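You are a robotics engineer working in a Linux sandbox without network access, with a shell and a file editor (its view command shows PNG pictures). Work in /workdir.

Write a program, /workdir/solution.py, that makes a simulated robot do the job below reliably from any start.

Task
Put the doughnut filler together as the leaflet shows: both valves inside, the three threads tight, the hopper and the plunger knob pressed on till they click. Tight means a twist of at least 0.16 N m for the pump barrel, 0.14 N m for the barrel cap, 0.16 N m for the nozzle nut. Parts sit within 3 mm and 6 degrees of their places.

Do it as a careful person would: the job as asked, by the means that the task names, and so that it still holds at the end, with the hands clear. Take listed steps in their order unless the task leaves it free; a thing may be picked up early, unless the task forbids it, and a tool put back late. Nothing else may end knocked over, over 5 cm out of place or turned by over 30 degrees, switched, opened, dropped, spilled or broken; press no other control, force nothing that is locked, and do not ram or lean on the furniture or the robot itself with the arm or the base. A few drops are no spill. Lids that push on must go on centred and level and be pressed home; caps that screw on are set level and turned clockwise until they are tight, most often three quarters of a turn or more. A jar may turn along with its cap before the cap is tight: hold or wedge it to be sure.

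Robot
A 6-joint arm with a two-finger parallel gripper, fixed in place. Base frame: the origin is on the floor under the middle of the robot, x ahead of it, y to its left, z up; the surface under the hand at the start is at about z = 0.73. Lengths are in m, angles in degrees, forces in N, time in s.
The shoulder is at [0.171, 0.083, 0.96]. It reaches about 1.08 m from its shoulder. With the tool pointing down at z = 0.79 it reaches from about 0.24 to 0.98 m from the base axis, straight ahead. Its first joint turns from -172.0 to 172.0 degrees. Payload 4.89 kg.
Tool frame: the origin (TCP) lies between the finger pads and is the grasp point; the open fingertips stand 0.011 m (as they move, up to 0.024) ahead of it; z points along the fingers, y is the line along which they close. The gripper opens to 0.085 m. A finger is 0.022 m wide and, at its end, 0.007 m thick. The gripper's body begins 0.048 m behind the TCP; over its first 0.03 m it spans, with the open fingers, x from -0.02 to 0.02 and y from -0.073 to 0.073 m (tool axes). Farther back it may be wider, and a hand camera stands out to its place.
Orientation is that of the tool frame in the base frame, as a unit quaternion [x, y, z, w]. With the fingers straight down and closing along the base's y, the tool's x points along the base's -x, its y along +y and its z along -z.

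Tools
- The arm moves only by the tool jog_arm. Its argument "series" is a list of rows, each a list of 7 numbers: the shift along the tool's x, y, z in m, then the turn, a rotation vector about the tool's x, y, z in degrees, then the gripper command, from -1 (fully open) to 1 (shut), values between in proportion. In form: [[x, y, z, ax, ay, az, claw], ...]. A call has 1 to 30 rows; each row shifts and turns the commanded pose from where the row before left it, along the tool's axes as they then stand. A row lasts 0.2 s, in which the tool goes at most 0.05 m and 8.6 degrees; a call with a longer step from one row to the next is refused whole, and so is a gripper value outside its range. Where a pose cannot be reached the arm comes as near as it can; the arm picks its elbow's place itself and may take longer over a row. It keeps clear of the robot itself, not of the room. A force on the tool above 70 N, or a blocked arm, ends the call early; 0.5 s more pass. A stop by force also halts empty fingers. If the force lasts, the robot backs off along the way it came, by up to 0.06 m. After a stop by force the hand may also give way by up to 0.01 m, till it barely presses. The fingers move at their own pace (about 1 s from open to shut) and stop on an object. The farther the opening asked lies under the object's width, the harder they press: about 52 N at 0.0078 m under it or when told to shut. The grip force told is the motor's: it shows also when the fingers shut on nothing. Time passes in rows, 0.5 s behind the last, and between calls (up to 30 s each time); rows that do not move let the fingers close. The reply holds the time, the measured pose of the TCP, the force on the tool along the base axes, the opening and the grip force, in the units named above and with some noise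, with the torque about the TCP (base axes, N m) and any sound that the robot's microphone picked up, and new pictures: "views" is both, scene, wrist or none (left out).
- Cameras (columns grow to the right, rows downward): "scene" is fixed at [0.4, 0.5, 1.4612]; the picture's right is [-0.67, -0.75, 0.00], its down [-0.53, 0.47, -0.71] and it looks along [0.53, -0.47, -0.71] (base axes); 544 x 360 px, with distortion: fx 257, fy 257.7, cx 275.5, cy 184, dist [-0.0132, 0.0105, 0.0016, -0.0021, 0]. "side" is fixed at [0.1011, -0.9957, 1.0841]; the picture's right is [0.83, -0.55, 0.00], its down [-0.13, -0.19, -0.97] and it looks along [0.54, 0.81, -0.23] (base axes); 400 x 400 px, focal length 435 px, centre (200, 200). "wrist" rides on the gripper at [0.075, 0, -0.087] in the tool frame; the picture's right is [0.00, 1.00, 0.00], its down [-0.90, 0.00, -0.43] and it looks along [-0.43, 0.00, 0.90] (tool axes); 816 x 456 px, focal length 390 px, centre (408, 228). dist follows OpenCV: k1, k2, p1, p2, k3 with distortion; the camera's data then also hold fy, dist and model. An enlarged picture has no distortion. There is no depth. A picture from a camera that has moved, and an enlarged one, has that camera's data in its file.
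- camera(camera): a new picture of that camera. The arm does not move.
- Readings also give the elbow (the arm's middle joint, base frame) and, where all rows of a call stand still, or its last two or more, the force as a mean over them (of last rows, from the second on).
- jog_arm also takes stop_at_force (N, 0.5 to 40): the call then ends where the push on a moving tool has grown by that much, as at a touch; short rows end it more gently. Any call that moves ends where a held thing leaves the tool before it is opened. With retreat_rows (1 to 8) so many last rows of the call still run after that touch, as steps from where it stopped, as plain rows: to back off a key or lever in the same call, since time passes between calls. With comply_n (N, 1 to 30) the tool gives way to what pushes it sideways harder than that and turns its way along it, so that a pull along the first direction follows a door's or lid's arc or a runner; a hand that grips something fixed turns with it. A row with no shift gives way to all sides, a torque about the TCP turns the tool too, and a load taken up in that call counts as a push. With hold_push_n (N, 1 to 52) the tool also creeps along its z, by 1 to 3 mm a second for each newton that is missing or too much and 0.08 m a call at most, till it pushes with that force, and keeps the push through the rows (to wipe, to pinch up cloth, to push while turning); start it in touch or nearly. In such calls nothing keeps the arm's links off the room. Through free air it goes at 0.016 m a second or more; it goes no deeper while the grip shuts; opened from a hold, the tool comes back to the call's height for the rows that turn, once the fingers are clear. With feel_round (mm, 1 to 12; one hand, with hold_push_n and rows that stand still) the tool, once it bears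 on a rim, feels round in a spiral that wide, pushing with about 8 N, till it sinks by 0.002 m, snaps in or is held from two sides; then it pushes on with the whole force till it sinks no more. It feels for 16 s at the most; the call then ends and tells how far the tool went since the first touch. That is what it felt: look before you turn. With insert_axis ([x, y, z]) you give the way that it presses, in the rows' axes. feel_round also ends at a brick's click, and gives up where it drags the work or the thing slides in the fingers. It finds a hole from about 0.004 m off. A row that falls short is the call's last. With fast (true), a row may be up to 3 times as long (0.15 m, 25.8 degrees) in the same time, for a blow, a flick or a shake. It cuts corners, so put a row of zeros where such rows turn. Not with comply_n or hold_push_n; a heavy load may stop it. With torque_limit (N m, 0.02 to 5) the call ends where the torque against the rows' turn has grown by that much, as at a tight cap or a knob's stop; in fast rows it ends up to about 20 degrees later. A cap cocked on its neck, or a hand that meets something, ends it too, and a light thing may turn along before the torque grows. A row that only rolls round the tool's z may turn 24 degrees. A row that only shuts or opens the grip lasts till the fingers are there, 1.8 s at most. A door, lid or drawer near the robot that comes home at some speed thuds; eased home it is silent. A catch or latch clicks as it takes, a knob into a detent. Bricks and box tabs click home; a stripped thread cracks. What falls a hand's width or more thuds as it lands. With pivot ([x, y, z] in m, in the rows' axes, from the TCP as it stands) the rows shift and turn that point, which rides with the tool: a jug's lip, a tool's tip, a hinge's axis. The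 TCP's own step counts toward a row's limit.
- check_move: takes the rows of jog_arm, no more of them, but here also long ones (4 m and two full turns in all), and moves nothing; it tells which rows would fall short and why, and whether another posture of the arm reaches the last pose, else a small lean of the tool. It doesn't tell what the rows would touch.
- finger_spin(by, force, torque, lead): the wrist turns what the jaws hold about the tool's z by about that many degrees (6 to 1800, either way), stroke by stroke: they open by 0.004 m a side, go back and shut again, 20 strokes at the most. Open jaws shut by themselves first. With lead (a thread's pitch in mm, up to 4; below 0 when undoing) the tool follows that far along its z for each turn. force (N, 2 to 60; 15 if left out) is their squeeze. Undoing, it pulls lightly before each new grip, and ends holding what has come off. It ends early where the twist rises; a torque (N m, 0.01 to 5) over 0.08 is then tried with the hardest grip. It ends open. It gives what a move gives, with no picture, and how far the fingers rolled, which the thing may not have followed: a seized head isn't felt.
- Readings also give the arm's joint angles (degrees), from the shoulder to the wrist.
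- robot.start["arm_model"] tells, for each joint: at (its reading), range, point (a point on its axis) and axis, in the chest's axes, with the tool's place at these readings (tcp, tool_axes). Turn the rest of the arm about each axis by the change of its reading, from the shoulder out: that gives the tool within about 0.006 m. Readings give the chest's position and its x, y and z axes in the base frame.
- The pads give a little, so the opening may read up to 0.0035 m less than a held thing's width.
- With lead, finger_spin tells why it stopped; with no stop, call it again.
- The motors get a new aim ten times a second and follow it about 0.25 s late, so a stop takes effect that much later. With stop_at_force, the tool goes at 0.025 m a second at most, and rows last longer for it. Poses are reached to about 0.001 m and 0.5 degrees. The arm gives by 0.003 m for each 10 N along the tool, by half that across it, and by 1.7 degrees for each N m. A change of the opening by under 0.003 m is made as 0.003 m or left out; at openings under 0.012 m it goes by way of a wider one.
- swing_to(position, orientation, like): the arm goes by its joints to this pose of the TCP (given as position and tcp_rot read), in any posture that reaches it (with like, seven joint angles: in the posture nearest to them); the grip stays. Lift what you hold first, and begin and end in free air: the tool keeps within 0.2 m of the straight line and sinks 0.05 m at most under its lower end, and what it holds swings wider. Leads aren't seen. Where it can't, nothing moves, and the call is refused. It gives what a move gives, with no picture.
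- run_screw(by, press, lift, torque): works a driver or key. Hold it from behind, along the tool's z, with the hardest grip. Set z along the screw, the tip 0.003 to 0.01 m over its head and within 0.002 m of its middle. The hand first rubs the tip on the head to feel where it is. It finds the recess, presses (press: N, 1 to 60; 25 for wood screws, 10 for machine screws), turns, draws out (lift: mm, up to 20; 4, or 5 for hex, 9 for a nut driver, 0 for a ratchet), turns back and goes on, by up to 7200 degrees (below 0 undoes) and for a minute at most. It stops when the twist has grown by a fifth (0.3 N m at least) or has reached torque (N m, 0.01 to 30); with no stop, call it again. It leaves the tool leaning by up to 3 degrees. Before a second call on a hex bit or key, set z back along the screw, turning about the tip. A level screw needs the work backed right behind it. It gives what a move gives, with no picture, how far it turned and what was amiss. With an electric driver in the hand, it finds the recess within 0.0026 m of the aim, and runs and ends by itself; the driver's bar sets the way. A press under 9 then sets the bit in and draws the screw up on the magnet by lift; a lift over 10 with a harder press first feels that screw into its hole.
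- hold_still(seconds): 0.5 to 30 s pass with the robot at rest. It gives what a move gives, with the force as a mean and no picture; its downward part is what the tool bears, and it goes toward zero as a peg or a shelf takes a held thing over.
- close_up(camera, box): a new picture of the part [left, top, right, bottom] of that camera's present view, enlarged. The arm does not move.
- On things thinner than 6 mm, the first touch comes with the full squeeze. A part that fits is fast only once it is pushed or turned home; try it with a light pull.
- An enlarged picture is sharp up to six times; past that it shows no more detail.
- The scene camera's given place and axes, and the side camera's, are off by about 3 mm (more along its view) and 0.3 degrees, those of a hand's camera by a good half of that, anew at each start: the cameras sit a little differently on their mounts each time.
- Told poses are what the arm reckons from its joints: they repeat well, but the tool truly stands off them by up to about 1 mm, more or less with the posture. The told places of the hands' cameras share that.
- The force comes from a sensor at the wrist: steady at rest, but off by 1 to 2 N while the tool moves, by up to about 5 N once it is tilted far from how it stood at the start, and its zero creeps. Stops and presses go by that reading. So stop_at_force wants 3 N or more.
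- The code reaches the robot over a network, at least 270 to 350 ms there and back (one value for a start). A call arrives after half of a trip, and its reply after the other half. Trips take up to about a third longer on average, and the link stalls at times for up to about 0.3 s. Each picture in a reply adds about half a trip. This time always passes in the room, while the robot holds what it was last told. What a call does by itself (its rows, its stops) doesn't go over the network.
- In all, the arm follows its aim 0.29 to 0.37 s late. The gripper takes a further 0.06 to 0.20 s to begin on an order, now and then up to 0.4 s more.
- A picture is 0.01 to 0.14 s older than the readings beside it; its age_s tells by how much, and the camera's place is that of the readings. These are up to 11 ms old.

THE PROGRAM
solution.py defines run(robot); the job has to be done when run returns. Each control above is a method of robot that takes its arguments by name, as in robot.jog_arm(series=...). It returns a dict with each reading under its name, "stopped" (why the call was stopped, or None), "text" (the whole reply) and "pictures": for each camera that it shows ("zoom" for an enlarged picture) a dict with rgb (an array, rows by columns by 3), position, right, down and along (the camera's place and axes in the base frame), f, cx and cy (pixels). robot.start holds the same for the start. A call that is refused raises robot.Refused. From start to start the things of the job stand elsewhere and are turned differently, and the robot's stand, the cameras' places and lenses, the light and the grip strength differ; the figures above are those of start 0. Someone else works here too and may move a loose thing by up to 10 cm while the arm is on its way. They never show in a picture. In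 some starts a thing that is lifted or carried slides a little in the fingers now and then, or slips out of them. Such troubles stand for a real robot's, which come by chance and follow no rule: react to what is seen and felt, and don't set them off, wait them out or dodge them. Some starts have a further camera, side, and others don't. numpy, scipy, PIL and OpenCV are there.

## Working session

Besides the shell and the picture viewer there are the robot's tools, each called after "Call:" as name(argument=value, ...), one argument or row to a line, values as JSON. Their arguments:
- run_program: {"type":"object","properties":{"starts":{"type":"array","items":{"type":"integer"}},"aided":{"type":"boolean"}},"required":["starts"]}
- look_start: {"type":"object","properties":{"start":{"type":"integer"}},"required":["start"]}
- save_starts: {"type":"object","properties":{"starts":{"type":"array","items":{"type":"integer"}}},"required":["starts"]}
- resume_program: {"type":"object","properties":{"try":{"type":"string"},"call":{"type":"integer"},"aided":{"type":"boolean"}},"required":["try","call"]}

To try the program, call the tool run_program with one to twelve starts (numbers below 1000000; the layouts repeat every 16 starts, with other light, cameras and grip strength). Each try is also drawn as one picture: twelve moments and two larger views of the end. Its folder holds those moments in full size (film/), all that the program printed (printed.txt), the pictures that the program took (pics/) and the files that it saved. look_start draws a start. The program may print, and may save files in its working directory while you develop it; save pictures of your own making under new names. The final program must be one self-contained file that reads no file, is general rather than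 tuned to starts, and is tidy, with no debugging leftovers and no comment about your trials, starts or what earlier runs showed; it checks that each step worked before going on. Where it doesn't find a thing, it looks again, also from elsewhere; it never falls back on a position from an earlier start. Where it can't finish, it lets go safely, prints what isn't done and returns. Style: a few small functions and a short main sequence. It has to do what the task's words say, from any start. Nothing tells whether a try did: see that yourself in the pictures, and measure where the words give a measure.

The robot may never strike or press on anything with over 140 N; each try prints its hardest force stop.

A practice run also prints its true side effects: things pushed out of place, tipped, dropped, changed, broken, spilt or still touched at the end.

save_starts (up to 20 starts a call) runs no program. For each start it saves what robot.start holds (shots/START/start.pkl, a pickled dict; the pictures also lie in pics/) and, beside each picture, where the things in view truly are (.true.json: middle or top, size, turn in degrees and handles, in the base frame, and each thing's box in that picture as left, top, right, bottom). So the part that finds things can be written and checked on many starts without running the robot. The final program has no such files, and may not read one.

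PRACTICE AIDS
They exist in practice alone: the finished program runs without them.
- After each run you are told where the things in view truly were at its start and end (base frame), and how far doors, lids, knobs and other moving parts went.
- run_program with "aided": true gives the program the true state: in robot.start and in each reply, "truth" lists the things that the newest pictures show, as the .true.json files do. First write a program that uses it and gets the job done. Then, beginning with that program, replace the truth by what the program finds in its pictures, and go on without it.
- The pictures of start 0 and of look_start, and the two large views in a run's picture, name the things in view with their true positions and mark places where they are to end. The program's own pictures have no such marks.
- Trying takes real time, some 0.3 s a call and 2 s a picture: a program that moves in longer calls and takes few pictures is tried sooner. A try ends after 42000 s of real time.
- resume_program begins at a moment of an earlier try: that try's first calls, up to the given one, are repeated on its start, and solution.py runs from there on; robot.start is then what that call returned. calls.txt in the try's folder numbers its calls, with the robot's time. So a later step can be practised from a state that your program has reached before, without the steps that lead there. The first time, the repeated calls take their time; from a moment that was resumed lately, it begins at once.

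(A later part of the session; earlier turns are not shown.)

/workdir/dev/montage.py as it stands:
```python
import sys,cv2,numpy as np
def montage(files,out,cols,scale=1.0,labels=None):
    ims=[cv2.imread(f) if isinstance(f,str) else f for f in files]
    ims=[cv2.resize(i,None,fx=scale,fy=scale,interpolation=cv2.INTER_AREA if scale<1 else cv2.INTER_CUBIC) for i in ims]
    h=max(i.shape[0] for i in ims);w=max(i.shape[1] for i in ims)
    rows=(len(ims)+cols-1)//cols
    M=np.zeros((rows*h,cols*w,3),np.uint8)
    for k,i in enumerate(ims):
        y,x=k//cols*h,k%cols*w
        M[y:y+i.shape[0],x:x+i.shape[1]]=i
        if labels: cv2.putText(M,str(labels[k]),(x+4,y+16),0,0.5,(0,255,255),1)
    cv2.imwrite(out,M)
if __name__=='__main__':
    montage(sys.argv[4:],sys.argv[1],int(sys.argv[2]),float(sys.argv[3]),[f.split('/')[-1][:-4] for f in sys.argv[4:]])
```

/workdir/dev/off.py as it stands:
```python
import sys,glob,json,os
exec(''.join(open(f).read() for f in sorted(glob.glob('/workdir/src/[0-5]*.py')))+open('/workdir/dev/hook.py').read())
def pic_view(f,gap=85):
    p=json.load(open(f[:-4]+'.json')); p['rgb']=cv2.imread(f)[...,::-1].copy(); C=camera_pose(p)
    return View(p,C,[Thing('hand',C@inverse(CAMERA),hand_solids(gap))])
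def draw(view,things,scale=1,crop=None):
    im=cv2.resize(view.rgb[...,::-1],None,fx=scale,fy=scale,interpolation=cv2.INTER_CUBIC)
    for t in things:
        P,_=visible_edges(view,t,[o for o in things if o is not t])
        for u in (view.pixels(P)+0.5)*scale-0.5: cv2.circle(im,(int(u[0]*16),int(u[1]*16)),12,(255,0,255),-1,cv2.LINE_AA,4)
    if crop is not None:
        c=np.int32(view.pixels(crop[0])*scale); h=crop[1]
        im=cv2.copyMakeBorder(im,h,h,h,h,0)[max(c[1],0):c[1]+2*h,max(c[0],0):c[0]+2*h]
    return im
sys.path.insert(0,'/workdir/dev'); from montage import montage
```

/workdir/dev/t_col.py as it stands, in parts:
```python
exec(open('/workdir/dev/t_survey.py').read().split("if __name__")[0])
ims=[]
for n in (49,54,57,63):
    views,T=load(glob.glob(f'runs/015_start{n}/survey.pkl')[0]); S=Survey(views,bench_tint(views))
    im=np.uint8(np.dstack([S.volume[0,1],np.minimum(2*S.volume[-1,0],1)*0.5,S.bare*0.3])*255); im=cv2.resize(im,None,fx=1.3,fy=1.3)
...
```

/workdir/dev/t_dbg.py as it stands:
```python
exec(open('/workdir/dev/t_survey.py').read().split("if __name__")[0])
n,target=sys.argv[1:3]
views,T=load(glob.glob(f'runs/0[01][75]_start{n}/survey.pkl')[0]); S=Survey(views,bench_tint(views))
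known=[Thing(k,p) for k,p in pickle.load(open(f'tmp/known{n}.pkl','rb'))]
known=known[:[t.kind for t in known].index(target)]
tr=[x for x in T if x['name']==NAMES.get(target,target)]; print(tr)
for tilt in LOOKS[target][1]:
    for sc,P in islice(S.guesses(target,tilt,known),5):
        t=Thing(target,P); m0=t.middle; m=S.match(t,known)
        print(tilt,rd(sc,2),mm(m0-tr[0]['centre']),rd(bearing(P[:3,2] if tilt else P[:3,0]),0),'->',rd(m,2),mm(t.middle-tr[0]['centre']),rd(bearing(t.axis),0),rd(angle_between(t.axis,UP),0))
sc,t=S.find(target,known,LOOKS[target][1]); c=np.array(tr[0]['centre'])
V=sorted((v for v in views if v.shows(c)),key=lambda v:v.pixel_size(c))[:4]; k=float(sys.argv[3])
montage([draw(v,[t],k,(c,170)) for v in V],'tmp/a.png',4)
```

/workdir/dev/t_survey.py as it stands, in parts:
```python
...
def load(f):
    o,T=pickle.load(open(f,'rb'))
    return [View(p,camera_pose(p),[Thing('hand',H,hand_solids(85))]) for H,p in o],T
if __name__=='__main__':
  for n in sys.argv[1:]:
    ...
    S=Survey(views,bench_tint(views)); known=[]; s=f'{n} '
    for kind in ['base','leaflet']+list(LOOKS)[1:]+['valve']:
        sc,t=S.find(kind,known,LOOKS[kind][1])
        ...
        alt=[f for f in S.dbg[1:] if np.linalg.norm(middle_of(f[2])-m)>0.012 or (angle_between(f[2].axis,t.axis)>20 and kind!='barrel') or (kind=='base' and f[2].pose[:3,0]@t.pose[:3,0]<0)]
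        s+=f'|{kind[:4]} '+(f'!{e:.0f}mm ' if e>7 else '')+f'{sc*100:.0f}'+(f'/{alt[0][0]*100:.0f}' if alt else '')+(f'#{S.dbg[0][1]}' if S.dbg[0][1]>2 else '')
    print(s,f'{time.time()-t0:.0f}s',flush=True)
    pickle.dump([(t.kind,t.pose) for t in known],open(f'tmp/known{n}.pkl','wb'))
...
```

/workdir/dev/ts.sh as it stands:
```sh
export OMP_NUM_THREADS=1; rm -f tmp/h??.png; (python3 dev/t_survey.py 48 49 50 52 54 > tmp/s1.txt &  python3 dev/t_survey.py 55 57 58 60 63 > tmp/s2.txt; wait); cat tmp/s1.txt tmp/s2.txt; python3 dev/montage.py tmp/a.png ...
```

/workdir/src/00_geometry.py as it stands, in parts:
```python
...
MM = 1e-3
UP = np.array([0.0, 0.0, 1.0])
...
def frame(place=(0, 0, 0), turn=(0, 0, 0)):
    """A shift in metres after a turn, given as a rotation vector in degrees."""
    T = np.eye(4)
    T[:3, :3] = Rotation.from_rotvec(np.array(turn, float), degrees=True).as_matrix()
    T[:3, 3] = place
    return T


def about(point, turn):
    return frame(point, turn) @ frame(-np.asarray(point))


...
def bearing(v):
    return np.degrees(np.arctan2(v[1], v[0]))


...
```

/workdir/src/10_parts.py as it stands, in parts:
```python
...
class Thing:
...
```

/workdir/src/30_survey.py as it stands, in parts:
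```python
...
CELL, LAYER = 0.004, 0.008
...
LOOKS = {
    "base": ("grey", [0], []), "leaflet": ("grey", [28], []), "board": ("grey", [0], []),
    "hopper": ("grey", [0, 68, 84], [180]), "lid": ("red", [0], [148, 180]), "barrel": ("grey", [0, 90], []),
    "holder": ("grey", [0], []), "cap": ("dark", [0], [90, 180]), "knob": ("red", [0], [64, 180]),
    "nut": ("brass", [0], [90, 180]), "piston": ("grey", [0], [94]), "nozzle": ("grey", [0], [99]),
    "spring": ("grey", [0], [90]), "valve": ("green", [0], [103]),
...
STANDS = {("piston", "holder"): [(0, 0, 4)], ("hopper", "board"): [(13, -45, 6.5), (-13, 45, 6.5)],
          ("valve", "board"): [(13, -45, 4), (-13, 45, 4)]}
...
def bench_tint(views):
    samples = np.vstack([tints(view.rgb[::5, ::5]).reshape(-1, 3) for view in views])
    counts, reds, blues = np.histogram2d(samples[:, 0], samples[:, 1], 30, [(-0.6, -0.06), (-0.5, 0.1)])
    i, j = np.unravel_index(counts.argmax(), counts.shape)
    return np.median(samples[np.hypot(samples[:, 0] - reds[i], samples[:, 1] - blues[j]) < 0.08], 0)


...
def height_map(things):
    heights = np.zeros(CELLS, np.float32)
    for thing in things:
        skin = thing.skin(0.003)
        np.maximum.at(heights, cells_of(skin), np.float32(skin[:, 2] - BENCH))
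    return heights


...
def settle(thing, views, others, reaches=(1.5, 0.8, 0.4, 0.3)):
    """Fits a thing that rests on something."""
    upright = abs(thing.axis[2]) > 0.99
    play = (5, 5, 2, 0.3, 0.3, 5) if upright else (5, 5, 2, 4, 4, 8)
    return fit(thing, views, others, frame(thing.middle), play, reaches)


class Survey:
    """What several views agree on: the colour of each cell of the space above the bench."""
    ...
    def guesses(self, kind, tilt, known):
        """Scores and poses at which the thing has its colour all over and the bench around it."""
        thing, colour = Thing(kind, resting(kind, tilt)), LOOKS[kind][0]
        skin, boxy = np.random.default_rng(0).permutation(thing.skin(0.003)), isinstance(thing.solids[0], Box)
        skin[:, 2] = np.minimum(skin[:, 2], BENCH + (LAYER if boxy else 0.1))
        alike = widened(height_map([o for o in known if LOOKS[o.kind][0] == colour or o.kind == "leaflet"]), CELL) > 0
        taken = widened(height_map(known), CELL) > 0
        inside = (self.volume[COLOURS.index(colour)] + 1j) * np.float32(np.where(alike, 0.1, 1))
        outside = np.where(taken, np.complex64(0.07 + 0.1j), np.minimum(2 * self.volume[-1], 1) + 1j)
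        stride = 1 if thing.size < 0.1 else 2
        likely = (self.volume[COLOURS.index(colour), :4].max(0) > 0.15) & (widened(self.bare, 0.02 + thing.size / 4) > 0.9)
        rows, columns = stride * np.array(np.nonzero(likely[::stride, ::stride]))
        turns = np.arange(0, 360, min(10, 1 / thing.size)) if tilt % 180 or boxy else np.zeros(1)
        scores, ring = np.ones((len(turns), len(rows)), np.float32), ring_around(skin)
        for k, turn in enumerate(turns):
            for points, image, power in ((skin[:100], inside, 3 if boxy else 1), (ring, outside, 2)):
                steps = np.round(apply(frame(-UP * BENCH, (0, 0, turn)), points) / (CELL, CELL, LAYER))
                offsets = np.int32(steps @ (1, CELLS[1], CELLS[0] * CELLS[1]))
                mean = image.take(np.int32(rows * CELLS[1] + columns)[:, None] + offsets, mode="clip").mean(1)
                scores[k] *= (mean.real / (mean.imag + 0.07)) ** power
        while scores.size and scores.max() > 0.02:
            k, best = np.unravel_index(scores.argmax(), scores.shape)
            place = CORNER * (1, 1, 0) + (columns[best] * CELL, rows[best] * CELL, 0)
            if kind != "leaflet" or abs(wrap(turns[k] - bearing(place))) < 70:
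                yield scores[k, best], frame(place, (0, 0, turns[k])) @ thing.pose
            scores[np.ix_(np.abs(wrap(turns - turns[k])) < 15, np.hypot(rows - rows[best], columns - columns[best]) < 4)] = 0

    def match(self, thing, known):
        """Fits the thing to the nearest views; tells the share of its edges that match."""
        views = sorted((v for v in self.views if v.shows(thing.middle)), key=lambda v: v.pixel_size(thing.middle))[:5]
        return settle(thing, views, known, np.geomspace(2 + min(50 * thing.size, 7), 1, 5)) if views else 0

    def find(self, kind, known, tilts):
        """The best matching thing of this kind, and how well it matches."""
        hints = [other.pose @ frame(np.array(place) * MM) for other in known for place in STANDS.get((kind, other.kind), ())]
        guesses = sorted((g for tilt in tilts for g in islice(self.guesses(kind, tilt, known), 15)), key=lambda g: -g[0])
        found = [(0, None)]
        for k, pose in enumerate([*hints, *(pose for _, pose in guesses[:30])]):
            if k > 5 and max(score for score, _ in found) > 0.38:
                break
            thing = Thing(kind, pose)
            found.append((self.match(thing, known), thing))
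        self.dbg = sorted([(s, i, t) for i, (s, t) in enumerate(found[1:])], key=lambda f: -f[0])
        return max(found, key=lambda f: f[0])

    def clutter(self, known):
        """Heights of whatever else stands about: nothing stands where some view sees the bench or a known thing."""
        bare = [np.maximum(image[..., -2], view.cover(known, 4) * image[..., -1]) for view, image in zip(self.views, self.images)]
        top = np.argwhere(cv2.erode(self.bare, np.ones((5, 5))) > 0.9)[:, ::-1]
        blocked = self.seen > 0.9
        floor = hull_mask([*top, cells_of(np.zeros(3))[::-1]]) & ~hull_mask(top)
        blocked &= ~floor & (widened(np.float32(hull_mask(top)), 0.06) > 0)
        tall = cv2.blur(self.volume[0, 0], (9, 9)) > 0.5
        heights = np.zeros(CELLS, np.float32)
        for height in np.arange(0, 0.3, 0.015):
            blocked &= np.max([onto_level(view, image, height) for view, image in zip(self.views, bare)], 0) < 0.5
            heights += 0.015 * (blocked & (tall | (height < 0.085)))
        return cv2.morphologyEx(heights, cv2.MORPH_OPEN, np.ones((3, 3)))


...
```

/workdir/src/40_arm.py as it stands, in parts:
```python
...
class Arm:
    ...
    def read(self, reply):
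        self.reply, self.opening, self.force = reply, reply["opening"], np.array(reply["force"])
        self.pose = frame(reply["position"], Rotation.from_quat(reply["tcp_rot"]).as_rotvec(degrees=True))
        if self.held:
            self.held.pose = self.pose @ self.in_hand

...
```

```bash
cd /workdir && python3 - <<'E'
s=open('dev/t_survey.py').read().replace("['base','leaflet']+list(LOOKS)[1:]+['valve']","list(LOOKS)+['valve']"); open('dev/t_survey.py','w').write(s)
E
cat > dev/t_hop.py <<'E'
exec(open('/workdir/dev/t_survey.py').read().split("if __name__")[0])
for n in sys.argv[1:]:
    views,T=load(glob.glob(f'runs/015_start{n}/survey.pkl')[0]); S=Survey(views,bench_tint(views)); known=[]
    for k in ('base','leaflet','board'): known.append(S.find(k,known,LOOKS[k][1])[1])
    tr=[x for x in T if x['name']=='hopper'][0]; s=f"{n} tilt {tr['tilt']}: "
    G=sorted((g for tilt in (68,84) for g in islice(S.guesses('hopper',tilt,known),6)),key=lambda g:-g[0])
    for sc,P in G[:9]:
        t=Thing('hopper',P); m0=t.middle; m=S.match(t,known)
        s+=f"[{sc*100:.0f} {np.linalg.norm((m0-tr['centre'])[:2])*1e3:.0f}mm {bearing(P[:3,2]):.0f}>{bearing(t.axis):.0f} {m*100:.0f}] "
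    print(s)
E
python3 dev/t_hop.py 48 49 52 54 57 63 2>/dev/null
```

```text
48 tilt 82: [58 39mm 145>147 14] [57 39mm -116>-120 13] [54 43mm 145>151 16] [54 44mm -169>-167 14] [54 35mm -108>-109 14] [53 5mm 61>58 30] [53 43mm 176>-177 15] [53 4mm 46>49 27] [52 9mm 46>51 33] 
49 tilt 90: [57 6mm 115>110 42] [57 32mm -169>-166 15] [55 33mm -162>-159 13] [55 21mm 160>158 13] [55 23mm 176>175 16] [55 6mm 130>125 19] [55 13mm 145>141 17] [55 31mm -154>-155 14] [54 4mm 115>110 26] 
52 tilt 84: [52 48mm -116>-117 16] [52 52mm -123>-124 13] [52 50mm -100>-101 15] [51 47mm -131>-134 17] [50 15mm 92>85 19] [50 46mm -139>-138 14] [50 46mm -93>-91 14] [49 56mm -85>-82 14] [49 49mm -162>-166 13] 
54 tilt 68: [57 5mm -169>-167 30] [54 3mm 176>-178 25] [50 7mm -169>-169 44] [48 15mm -154>-162 26] [48 10mm -154>-158 20] [46 39mm 76>78 15] [45 17mm -169>-177 20] [44 8mm -154>-163 37] [44 28mm -123>-122 21] 
57 tilt 84: [55 10mm 137>131 18] [54 7mm 130>123 35] [54 45mm -78>-82 10] [53 21mm 160>158 12] [53 6mm 115>123 35] [52 42mm 8>-0 12] [52 3mm 122>123 37] [52 22mm 145>143 9] [51 12mm 107>115 18] 
63 tilt 80: [48 5mm -70>-74 44] [48 6mm -70>-74 42] [42 39mm 15>13 13] [42 50mm 46>45 14] [42 51mm -162>-160 14] [41 47mm 38>40 16] [41 40mm 53>52 14] [41 351mm 61>59 21] [40 336mm 46>45 20] 
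```

```bash
cd /workdir && python3 - <<'E'
s=open('src/30_survey.py').read()
s=s.replace('''        outside = np.where(''','''        inside[(np.arange(len(inside))[:, None, None] + 1) * LAYER < height_map([o for o in known if o.kind == "board"])] = 1j - 1
        outside = np.where(''')
s=s.replace("scores[k] *= (mean.real / (mean.imag + 0.07)) ** power","scores[k] *= np.maximum(mean.real / (mean.imag + 0.07), 0) ** power")
s=s.replace('''        return settle(thing, views, known, np.geomspace(2 + min(50 * thing.size, 7), 1, 5)) if views else 0
''','''        score = settle(thing, views, known, np.geomspace(2 + min(50 * thing.size, 7), 1, 5)) if views else 0
        return settle(thing, views, known, (4, 3, 2, 1.5, 1)) if score > 0.17 else score
''')
open('src/30_survey.py','w').write(s)
E
bash dev/ts.sh 2>/dev/null;  python3 dev/t_hop.py 48 49 52 2>/dev/null
```

```text
48 |base 65/35|leaf 69/40|boar 62/36#3|hopp 42/16#7|lid 63/9|barr 46#3|hold 65/31|cap 68/17|knob 65/14|nut 67/12|pist 51/19|nozz 54/19|spri 51/28|valv 53/50#3|valv 53/50#3 20s
49 |base 57/33|leaf 66/35#5|boar 48/34|hopp 42/16|lid 57|barr 41#3|hold 56/31|cap 64/25|knob 50/17|nut 67/23|pist 55/14|nozz 55/26|spri 58/25|valv 53/45#3|valv 53/45#3 21s
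50 |base 49/35|leaf 42/23#5|boar 42/34|hopp 49/25|lid 48/8|barr 30/25|hold 49/27|cap 53/17|knob 52/14|nut 55/24|pist 48/27|nozz 42/20|spri 39/23|valv 43/38#3|valv 42/38#3 23s
52 |base 46/32|leaf 52/15|boar 48/32#4|hopp !12mm 20/17#19|lid 38/17|barr 40/22#3|hold 46/25|cap 44/17|knob 48/16|nut 50/22|pist 39/11|nozz 38/21|spri 37/26|valv 46/43#3|valv 46/43#3 25s
54 |base 49/32|leaf !13mm 56/43|boar 55/31#3|hopp 45/12#4|lid 45/10#3|barr 42|hold 43/26|cap 49/20#4|knob 47/18|nut 50/21|pist 44/30|nozz 45/24|spri 50/25|valv 44/41|valv 44/41#3 19s
55 |base 59/35|leaf !13mm 46/29#13|boar 53/38|hopp 49/26|lid 54/17|barr 50|hold 54/25|cap 66/16|knob 57/15|nut 68/18|pist 44/30|nozz 50/19|spri 65/25|valv 43/43#3|valv 43/43 22s
57 |base 56/28|leaf 54/20|boar 51/26#3|hopp 36/13#11|lid 54/15|barr 31/19|hold 51/27|cap 59/21|knob 55/12|nut 59/16|pist 50/11|nozz 46/16|spri 27/18|valv 41/38|valv 40/38#3 23s
58 |base 59/33|leaf 64/31|boar 62#5|hopp 41/19|lid 58/9|barr 40/15|hold 55/23|cap 48/26|knob 58/15|nut 59/24|pist 49/16|nozz 57/17|spri 41/20|valv 52/45#3|valv 53/45#3 21s
60 |base 54/33|leaf 48/21|boar 57/33|hopp 38/17#4|lid 53|barr 38/17|hold 48/32|cap 52/21|knob 58/16|nut 57/26|pist 49/18|nozz 54/23|spri 42/22|valv 48/44#3|valv 48/44#3 21s
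63 |base 59/31|leaf 59/20|boar 67|hopp 43/14|lid 40/13|barr 36/23#3|hold 58/26|cap 57/25|knob 61/15|nut 68/21|pist 54/7|nozz 43/16|spri 37/26|valv 48/38|valv 46/38 24s
48 tilt 82: [58 39mm 145>147 14] [57 39mm -116>-120 13] [54 43mm 145>151 16] [54 44mm -169>-167 14] [54 35mm -108>-109 14] [54 5mm 61>54 42] [53 43mm 176>-177 15] [53 4mm 46>53 42] [52 9mm 46>53 43] 
49 tilt 90: [57 6mm 115>110 42] [57 32mm -169>-166 15] [55 33mm -162>-159 13] [55 21mm 160>158 13] [55 23mm 176>175 16] [55 6mm 130>125 19] [55 31mm -154>-155 14] [54 25mm 176>178 14] [54 46mm -85>-80 14] 
52 tilt 84: [52 48mm -116>-117 16] [52 52mm -123>-124 13] [52 50mm -100>-101 15] [51 47mm -131>-134 17] [50 46mm -139>-138 14] [50 46mm -100>-97 14] [49 56mm -85>-82 14] [49 49mm -162>-166 13] [49 51mm -70>-70 14] 
```

```bash
cd /workdir && python3 - <<'E'
s=open('src/30_survey.py').read()
a=s.index('    def find('); b=s.index('    def clutter(')
s=s[:a]+'''    def find(self, kind, known, tilts):
        """How well the best matching thing of this kind matches, and that thing."""
        def poses():
            yield from (other.pose @ frame(np.array(place) * MM) for other in known for place in STANDS.get((kind, other.kind), ()))
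            guesses = [guess for tilt in tilts for guess in islice(self.guesses(kind, tilt, known), 15)]
            yield from (pose for _, pose in sorted(guesses, key=lambda guess: -guess[0])[:30])
            yield from [about(thing.middle, UP * turn) @ thing.pose for _, thing in found[:3] for turn in (-10, 10, -20, 20)]

        found = []
        for pose in poses():
            thing = Thing(kind, pose)
            found = sorted([*found, (self.match(thing, known), thing)], key=lambda f: -f[0])
            if len(found) > 6 and found[0][0] > 0.38:
                break
        return found[0] if found else (0, None)

'''+s[b:]
open('src/30_survey.py','w').write(s)
s=open('dev/t_survey.py').read()
a=s.index("        alt=["); b=s.index("    print(s,")
s=s[:a]+"        s+=f'|{kind[:4]} '+(f'!{e:.0f}mm ' if e>7 else '')+f'{sc*100:.0f}'\n"+s[b:]
open('dev/t_survey.py','w').write(s)
E
bash dev/ts.sh 2>/dev/null; cp tmp/a.png tmp/b.png; export OMP_NUM_THREADS=1; (python3 dev/t_survey.py 33 36 37 38 39 2>/dev/null > tmp/s1.txt &  python3 dev/t_survey.py 40 41 45 46 47 2>/dev/null > tmp/s2.txt; wait); cat tmp/s1.txt tmp/s2.txt
```

```text
48 |base 65|leaf 69|boar 62|hopp 42|lid 63|barr 46|hold 65|cap 68|knob 65|nut 67|pist 51|nozz 54|spri 51|valv 53|valv 53 21s
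49 |base 57|leaf 66|boar 48|hopp 42|lid 57|barr 41|hold 56|cap 64|knob 50|nut 67|pist 55|nozz 55|spri 58|valv 53|valv 53 23s
50 |base 49|leaf 42|boar 42|hopp 49|lid 48|barr 30|hold 49|cap 53|knob 52|nut 55|pist 48|nozz 42|spri 39|valv 43|valv 42 26s
52 |base 46|leaf 52|boar 48|hopp !8mm 21|lid 38|barr 40|hold 46|cap 44|knob 48|nut 50|pist 39|nozz 38|spri 40|valv 46|valv 46 29s
54 |base 49|leaf !13mm 56|boar 55|hopp 45|lid 45|barr 42|hold 43|cap 49|knob 47|nut 50|pist 44|nozz 45|spri 50|valv 44|valv 44 21s
55 |base 59|leaf !13mm 46|boar 53|hopp 49|lid 54|barr 50|hold 54|cap 66|knob 57|nut 68|pist 44|nozz 50|spri 65|valv 43|valv 43 25s
57 |base 56|leaf 54|boar 52|hopp 36|lid 54|barr 31|hold 51|cap 59|knob 55|nut 59|pist 50|nozz 46|spri 27|valv 41|valv 40 31s
58 |base 59|leaf 64|boar 62|hopp 41|lid 58|barr 40|hold 55|cap 48|knob 58|nut 59|pist 49|nozz 57|spri 41|valv 52|valv 53 23s
60 |base 54|leaf 48|boar 57|hopp 38|lid 53|barr 38|hold 48|cap 52|knob 58|nut 57|pist 49|nozz 54|spri 42|valv 48|valv 48 22s
63 |base 59|leaf 59|boar 67|hopp 43|lid 40|barr 37|hold 58|cap 57|knob 61|nut 68|pist 54|nozz 43|spri 37|valv 48|valv 46 28s
33 |base 56|leaf 55|boar 50|hopp 36|lid 64|barr 43|hold 63|cap 61|knob 57|nut 65|pist 52|nozz 50|spri 52|valv 43|valv 43 24s
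36 |base 60|leaf 72|boar 60|hopp !182mm 30|lid 57|barr 39|hold 61|cap 56|knob 53|nut 61|pist 57|nozz 55|spri 41|valv 54|valv 53 26s
37 |base 62|leaf 75|boar 71|hopp 43|lid 65|barr 43|hold 64|cap 69|knob 64|nut 75|pist 54|nozz 38|spri 46|valv 51|valv 52 26s
38 |base 63|leaf 70|boar 64|hopp !199mm 32|lid 56|barr 48|hold 44|cap 68|knob 60|nut 65|pist 40|nozz 60|spri 48|valv 49|valv 49 30s
39 |base 55|leaf 42|boar 58|hopp 46|lid 48|barr 42|hold 61|cap 60|knob 57|nut 66|pist 45|nozz 52|spri 71|valv 48|valv 47 20s
40 |base 47|leaf 55|boar 53|hopp 43|lid 47|barr 32|hold 36|cap 54|knob 59|nut 51|pist 28|nozz 50|spri 45|valv 37|valv 36 37s
41 |base 65|leaf !13mm 52|boar 56|hopp 48|lid 55|barr 43|hold 63|cap 61|knob 57|nut 45|pist 51|nozz 48|spri 41|valv 50|valv 49 18s
45 |base 60|leaf 51|boar 68|hopp 40|lid 60|barr 46|hold 63|cap 69|knob 63|nut 77|pist 49|nozz 61|spri 50|valv 59|valv 57 21s
46 |base 52|leaf 82|boar 55|hopp 45|lid 58|barr 37|hold 49|cap 57|knob 65|nut 75|pist 45|nozz 50|spri 43|valv 45|valv 44 24s
47 |base 63|leaf !11mm 52|boar 70|hopp 41|lid 48|barr !525mm 39|hold 68|cap 69|knob 65|nut 73|pist 56|nozz 43|spri 43|valv 56|valv 56 23s
```

View /workdir/tmp/b.png

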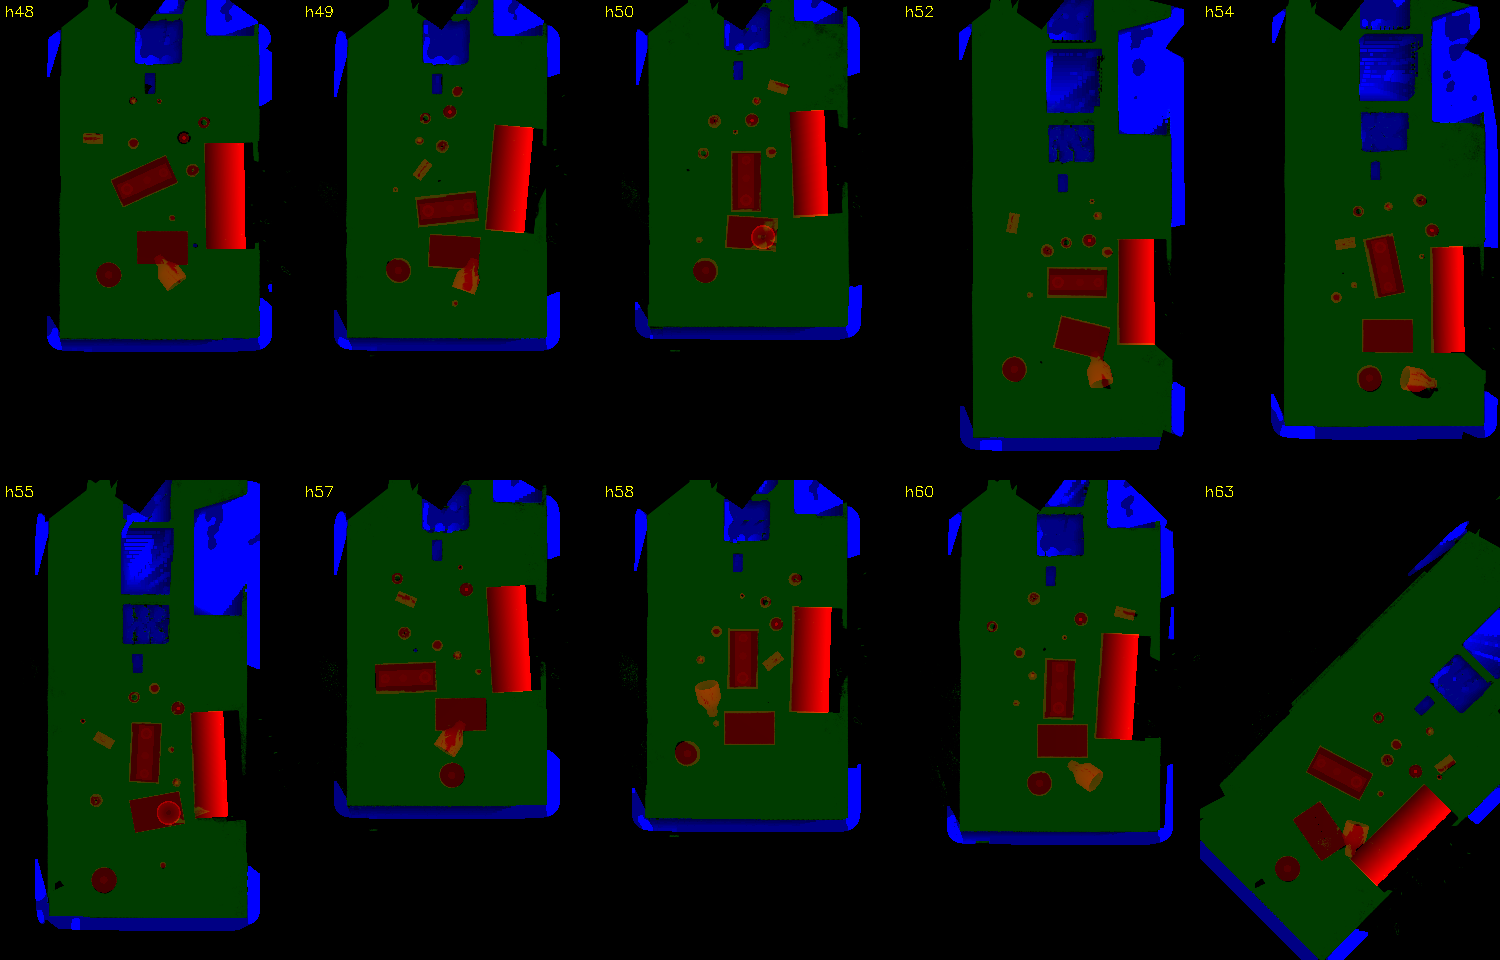

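```bash
cd /workdir && python3 - <<'E'
s=open('src/30_survey.py').read()
old='''        inside[(np.arange(len(inside))[:, None, None] + 1) * LAYER < height_map([o for o in known if o.kind == "board"])] = 1j - 1
'''
assert old in s
s=s.replace(old,'''        inside[(np.arange(len(inside))[:, None, None] + 0.7) * LAYER < height_map(known)] = 1j - 1
''')
s=s.replace('''            found = sorted([*found, (self.match(thing, known), thing)], key=lambda f: -f[0])
''','''            score = self.match(thing, known)
            if all(np.linalg.norm(thing.middle - other.middle) > 0.015 for other in known):
                found = sorted([*found, (score, thing)], key=lambda f: -f[0])
''')
open('src/30_survey.py','w').write(s)
s=open('dev/t_survey.py').read()
s=s.replace("        s+=f'|{kind[:4]} '","        if kind=='valve' and tr: T.remove(min(tr,key=lambda x:np.linalg.norm(m-x['centre'])))\n        s+=f'|{kind[:4]} '")
open('dev/t_survey.py','w').write(s)
E
bash dev/ts.sh 2>/dev/null; export OMP_NUM_THREADS=1; (python3 dev/t_survey.py 36 38 2>/dev/null > tmp/s1.txt &  python3 dev/t_survey.py 47 2>/dev/null > tmp/s2.txt; wait); cat tmp/s1.txt tmp/s2.txt; python3 dev/t_dbg.py 52 hopper 1.5 2>/dev/null | grep "^84"
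```

```text
48 |base 65|leaf 69|boar 62|hopp 43|lid 63|barr 46|hold 65|cap 68|knob 65|nut 67|pist 51|nozz 54|spri 51|valv 53|valv 50 24s
49 |base 57|leaf 66|boar 48|hopp 42|lid 57|barr 41|hold 56|cap 64|knob 50|nut 67|pist 55|nozz 55|spri 58|valv 53|valv 45 23s
50 |base 49|leaf 46|boar 42|hopp 49|lid 48|barr 30|hold 49|cap 53|knob 52|nut 55|pist 48|nozz 42|spri 39|valv 43|valv 38 28s
52 |base 46|leaf 52|boar 48|hopp !8mm 21|lid 38|barr 40|hold 46|cap 44|knob 48|nut 50|pist 39|nozz 38|spri 40|valv 46|valv 43 29s
54 |base 49|leaf !13mm 56|boar 55|hopp 45|lid 45|barr 42|hold 43|cap 49|knob 47|nut 50|pist 44|nozz 45|spri 50|valv 44|valv 41 22s
55 |base 59|leaf !13mm 46|boar 53|hopp 49|lid 54|barr 50|hold 54|cap 66|knob 57|nut 68|pist 44|nozz 50|spri 65|valv 43|valv 43 26s
57 |base 56|leaf 54|boar 52|hopp 36|lid 54|barr 31|hold 51|cap 59|knob 55|nut 59|pist 50|nozz 46|spri 27|valv 41|valv 38 31s
58 |base 59|leaf 64|boar 62|hopp 41|lid 58|barr 40|hold 55|cap 48|knob 58|nut 59|pist 49|nozz 57|spri 41|valv 52|valv 45 24s
60 |base 54|leaf 48|boar 57|hopp 38|lid 53|barr 38|hold 48|cap 52|knob 58|nut 57|pist 49|nozz 54|spri 42|valv 48|valv 44 22s
63 |base 59|leaf 59|boar 67|hopp 43|lid 40|barr 37|hold 58|cap 57|knob 61|nut 68|pist 54|nozz 43|spri 37|valv 48|valv 38 28s
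36 |base 60|leaf 72|boar 60|hopp 27|lid 57|barr 39|hold 61|cap 56|knob 53|nut 61|pist 57|nozz 55|spri 41|valv 54|valv 48 26s
38 |base 63|leaf 70|boar 64|hopp !32mm 25|lid 56|barr 48|hold 44|cap 68|knob 60|nut 65|pist 40|nozz 60|spri 48|valv 49|valv 45 30s
47 |base 63|leaf !11mm 52|boar 70|hopp 41|lid 48|barr !113mm 26|hold !118mm 27|cap !366mm 28|knob 65|nut 73|pist !171mm 25|nozz !343mm 19|spri 42|valv 56|valv 45 35s
84 0.5199999809265137 [10.9, 50.4, 0.1] -123.0 -> 0.13 [15.0, 47.1, -1.3] -124.0 81.0
84 0.5 [19.2, 42.1, 0.1] -139.0 -> 0.14 [17.9, 39.4, 3.7] -138.0 82.0
84 0.5 [18.3, 42.6, 0.1] -100.0 -> 0.14 [14.4, 39.2, 2.8] -97.0 84.0
84 0.49000000953674316 [35.5, 33.5, 0.1] -162.0 -> 0.13 [38.8, 34.9, -3.8] -166.0 83.0
84 0.49000000953674316 [1.4, 50.5, 0.1] -70.0 -> 0.14 [2.7, 45.4, 2.2] -70.0 83.0
```

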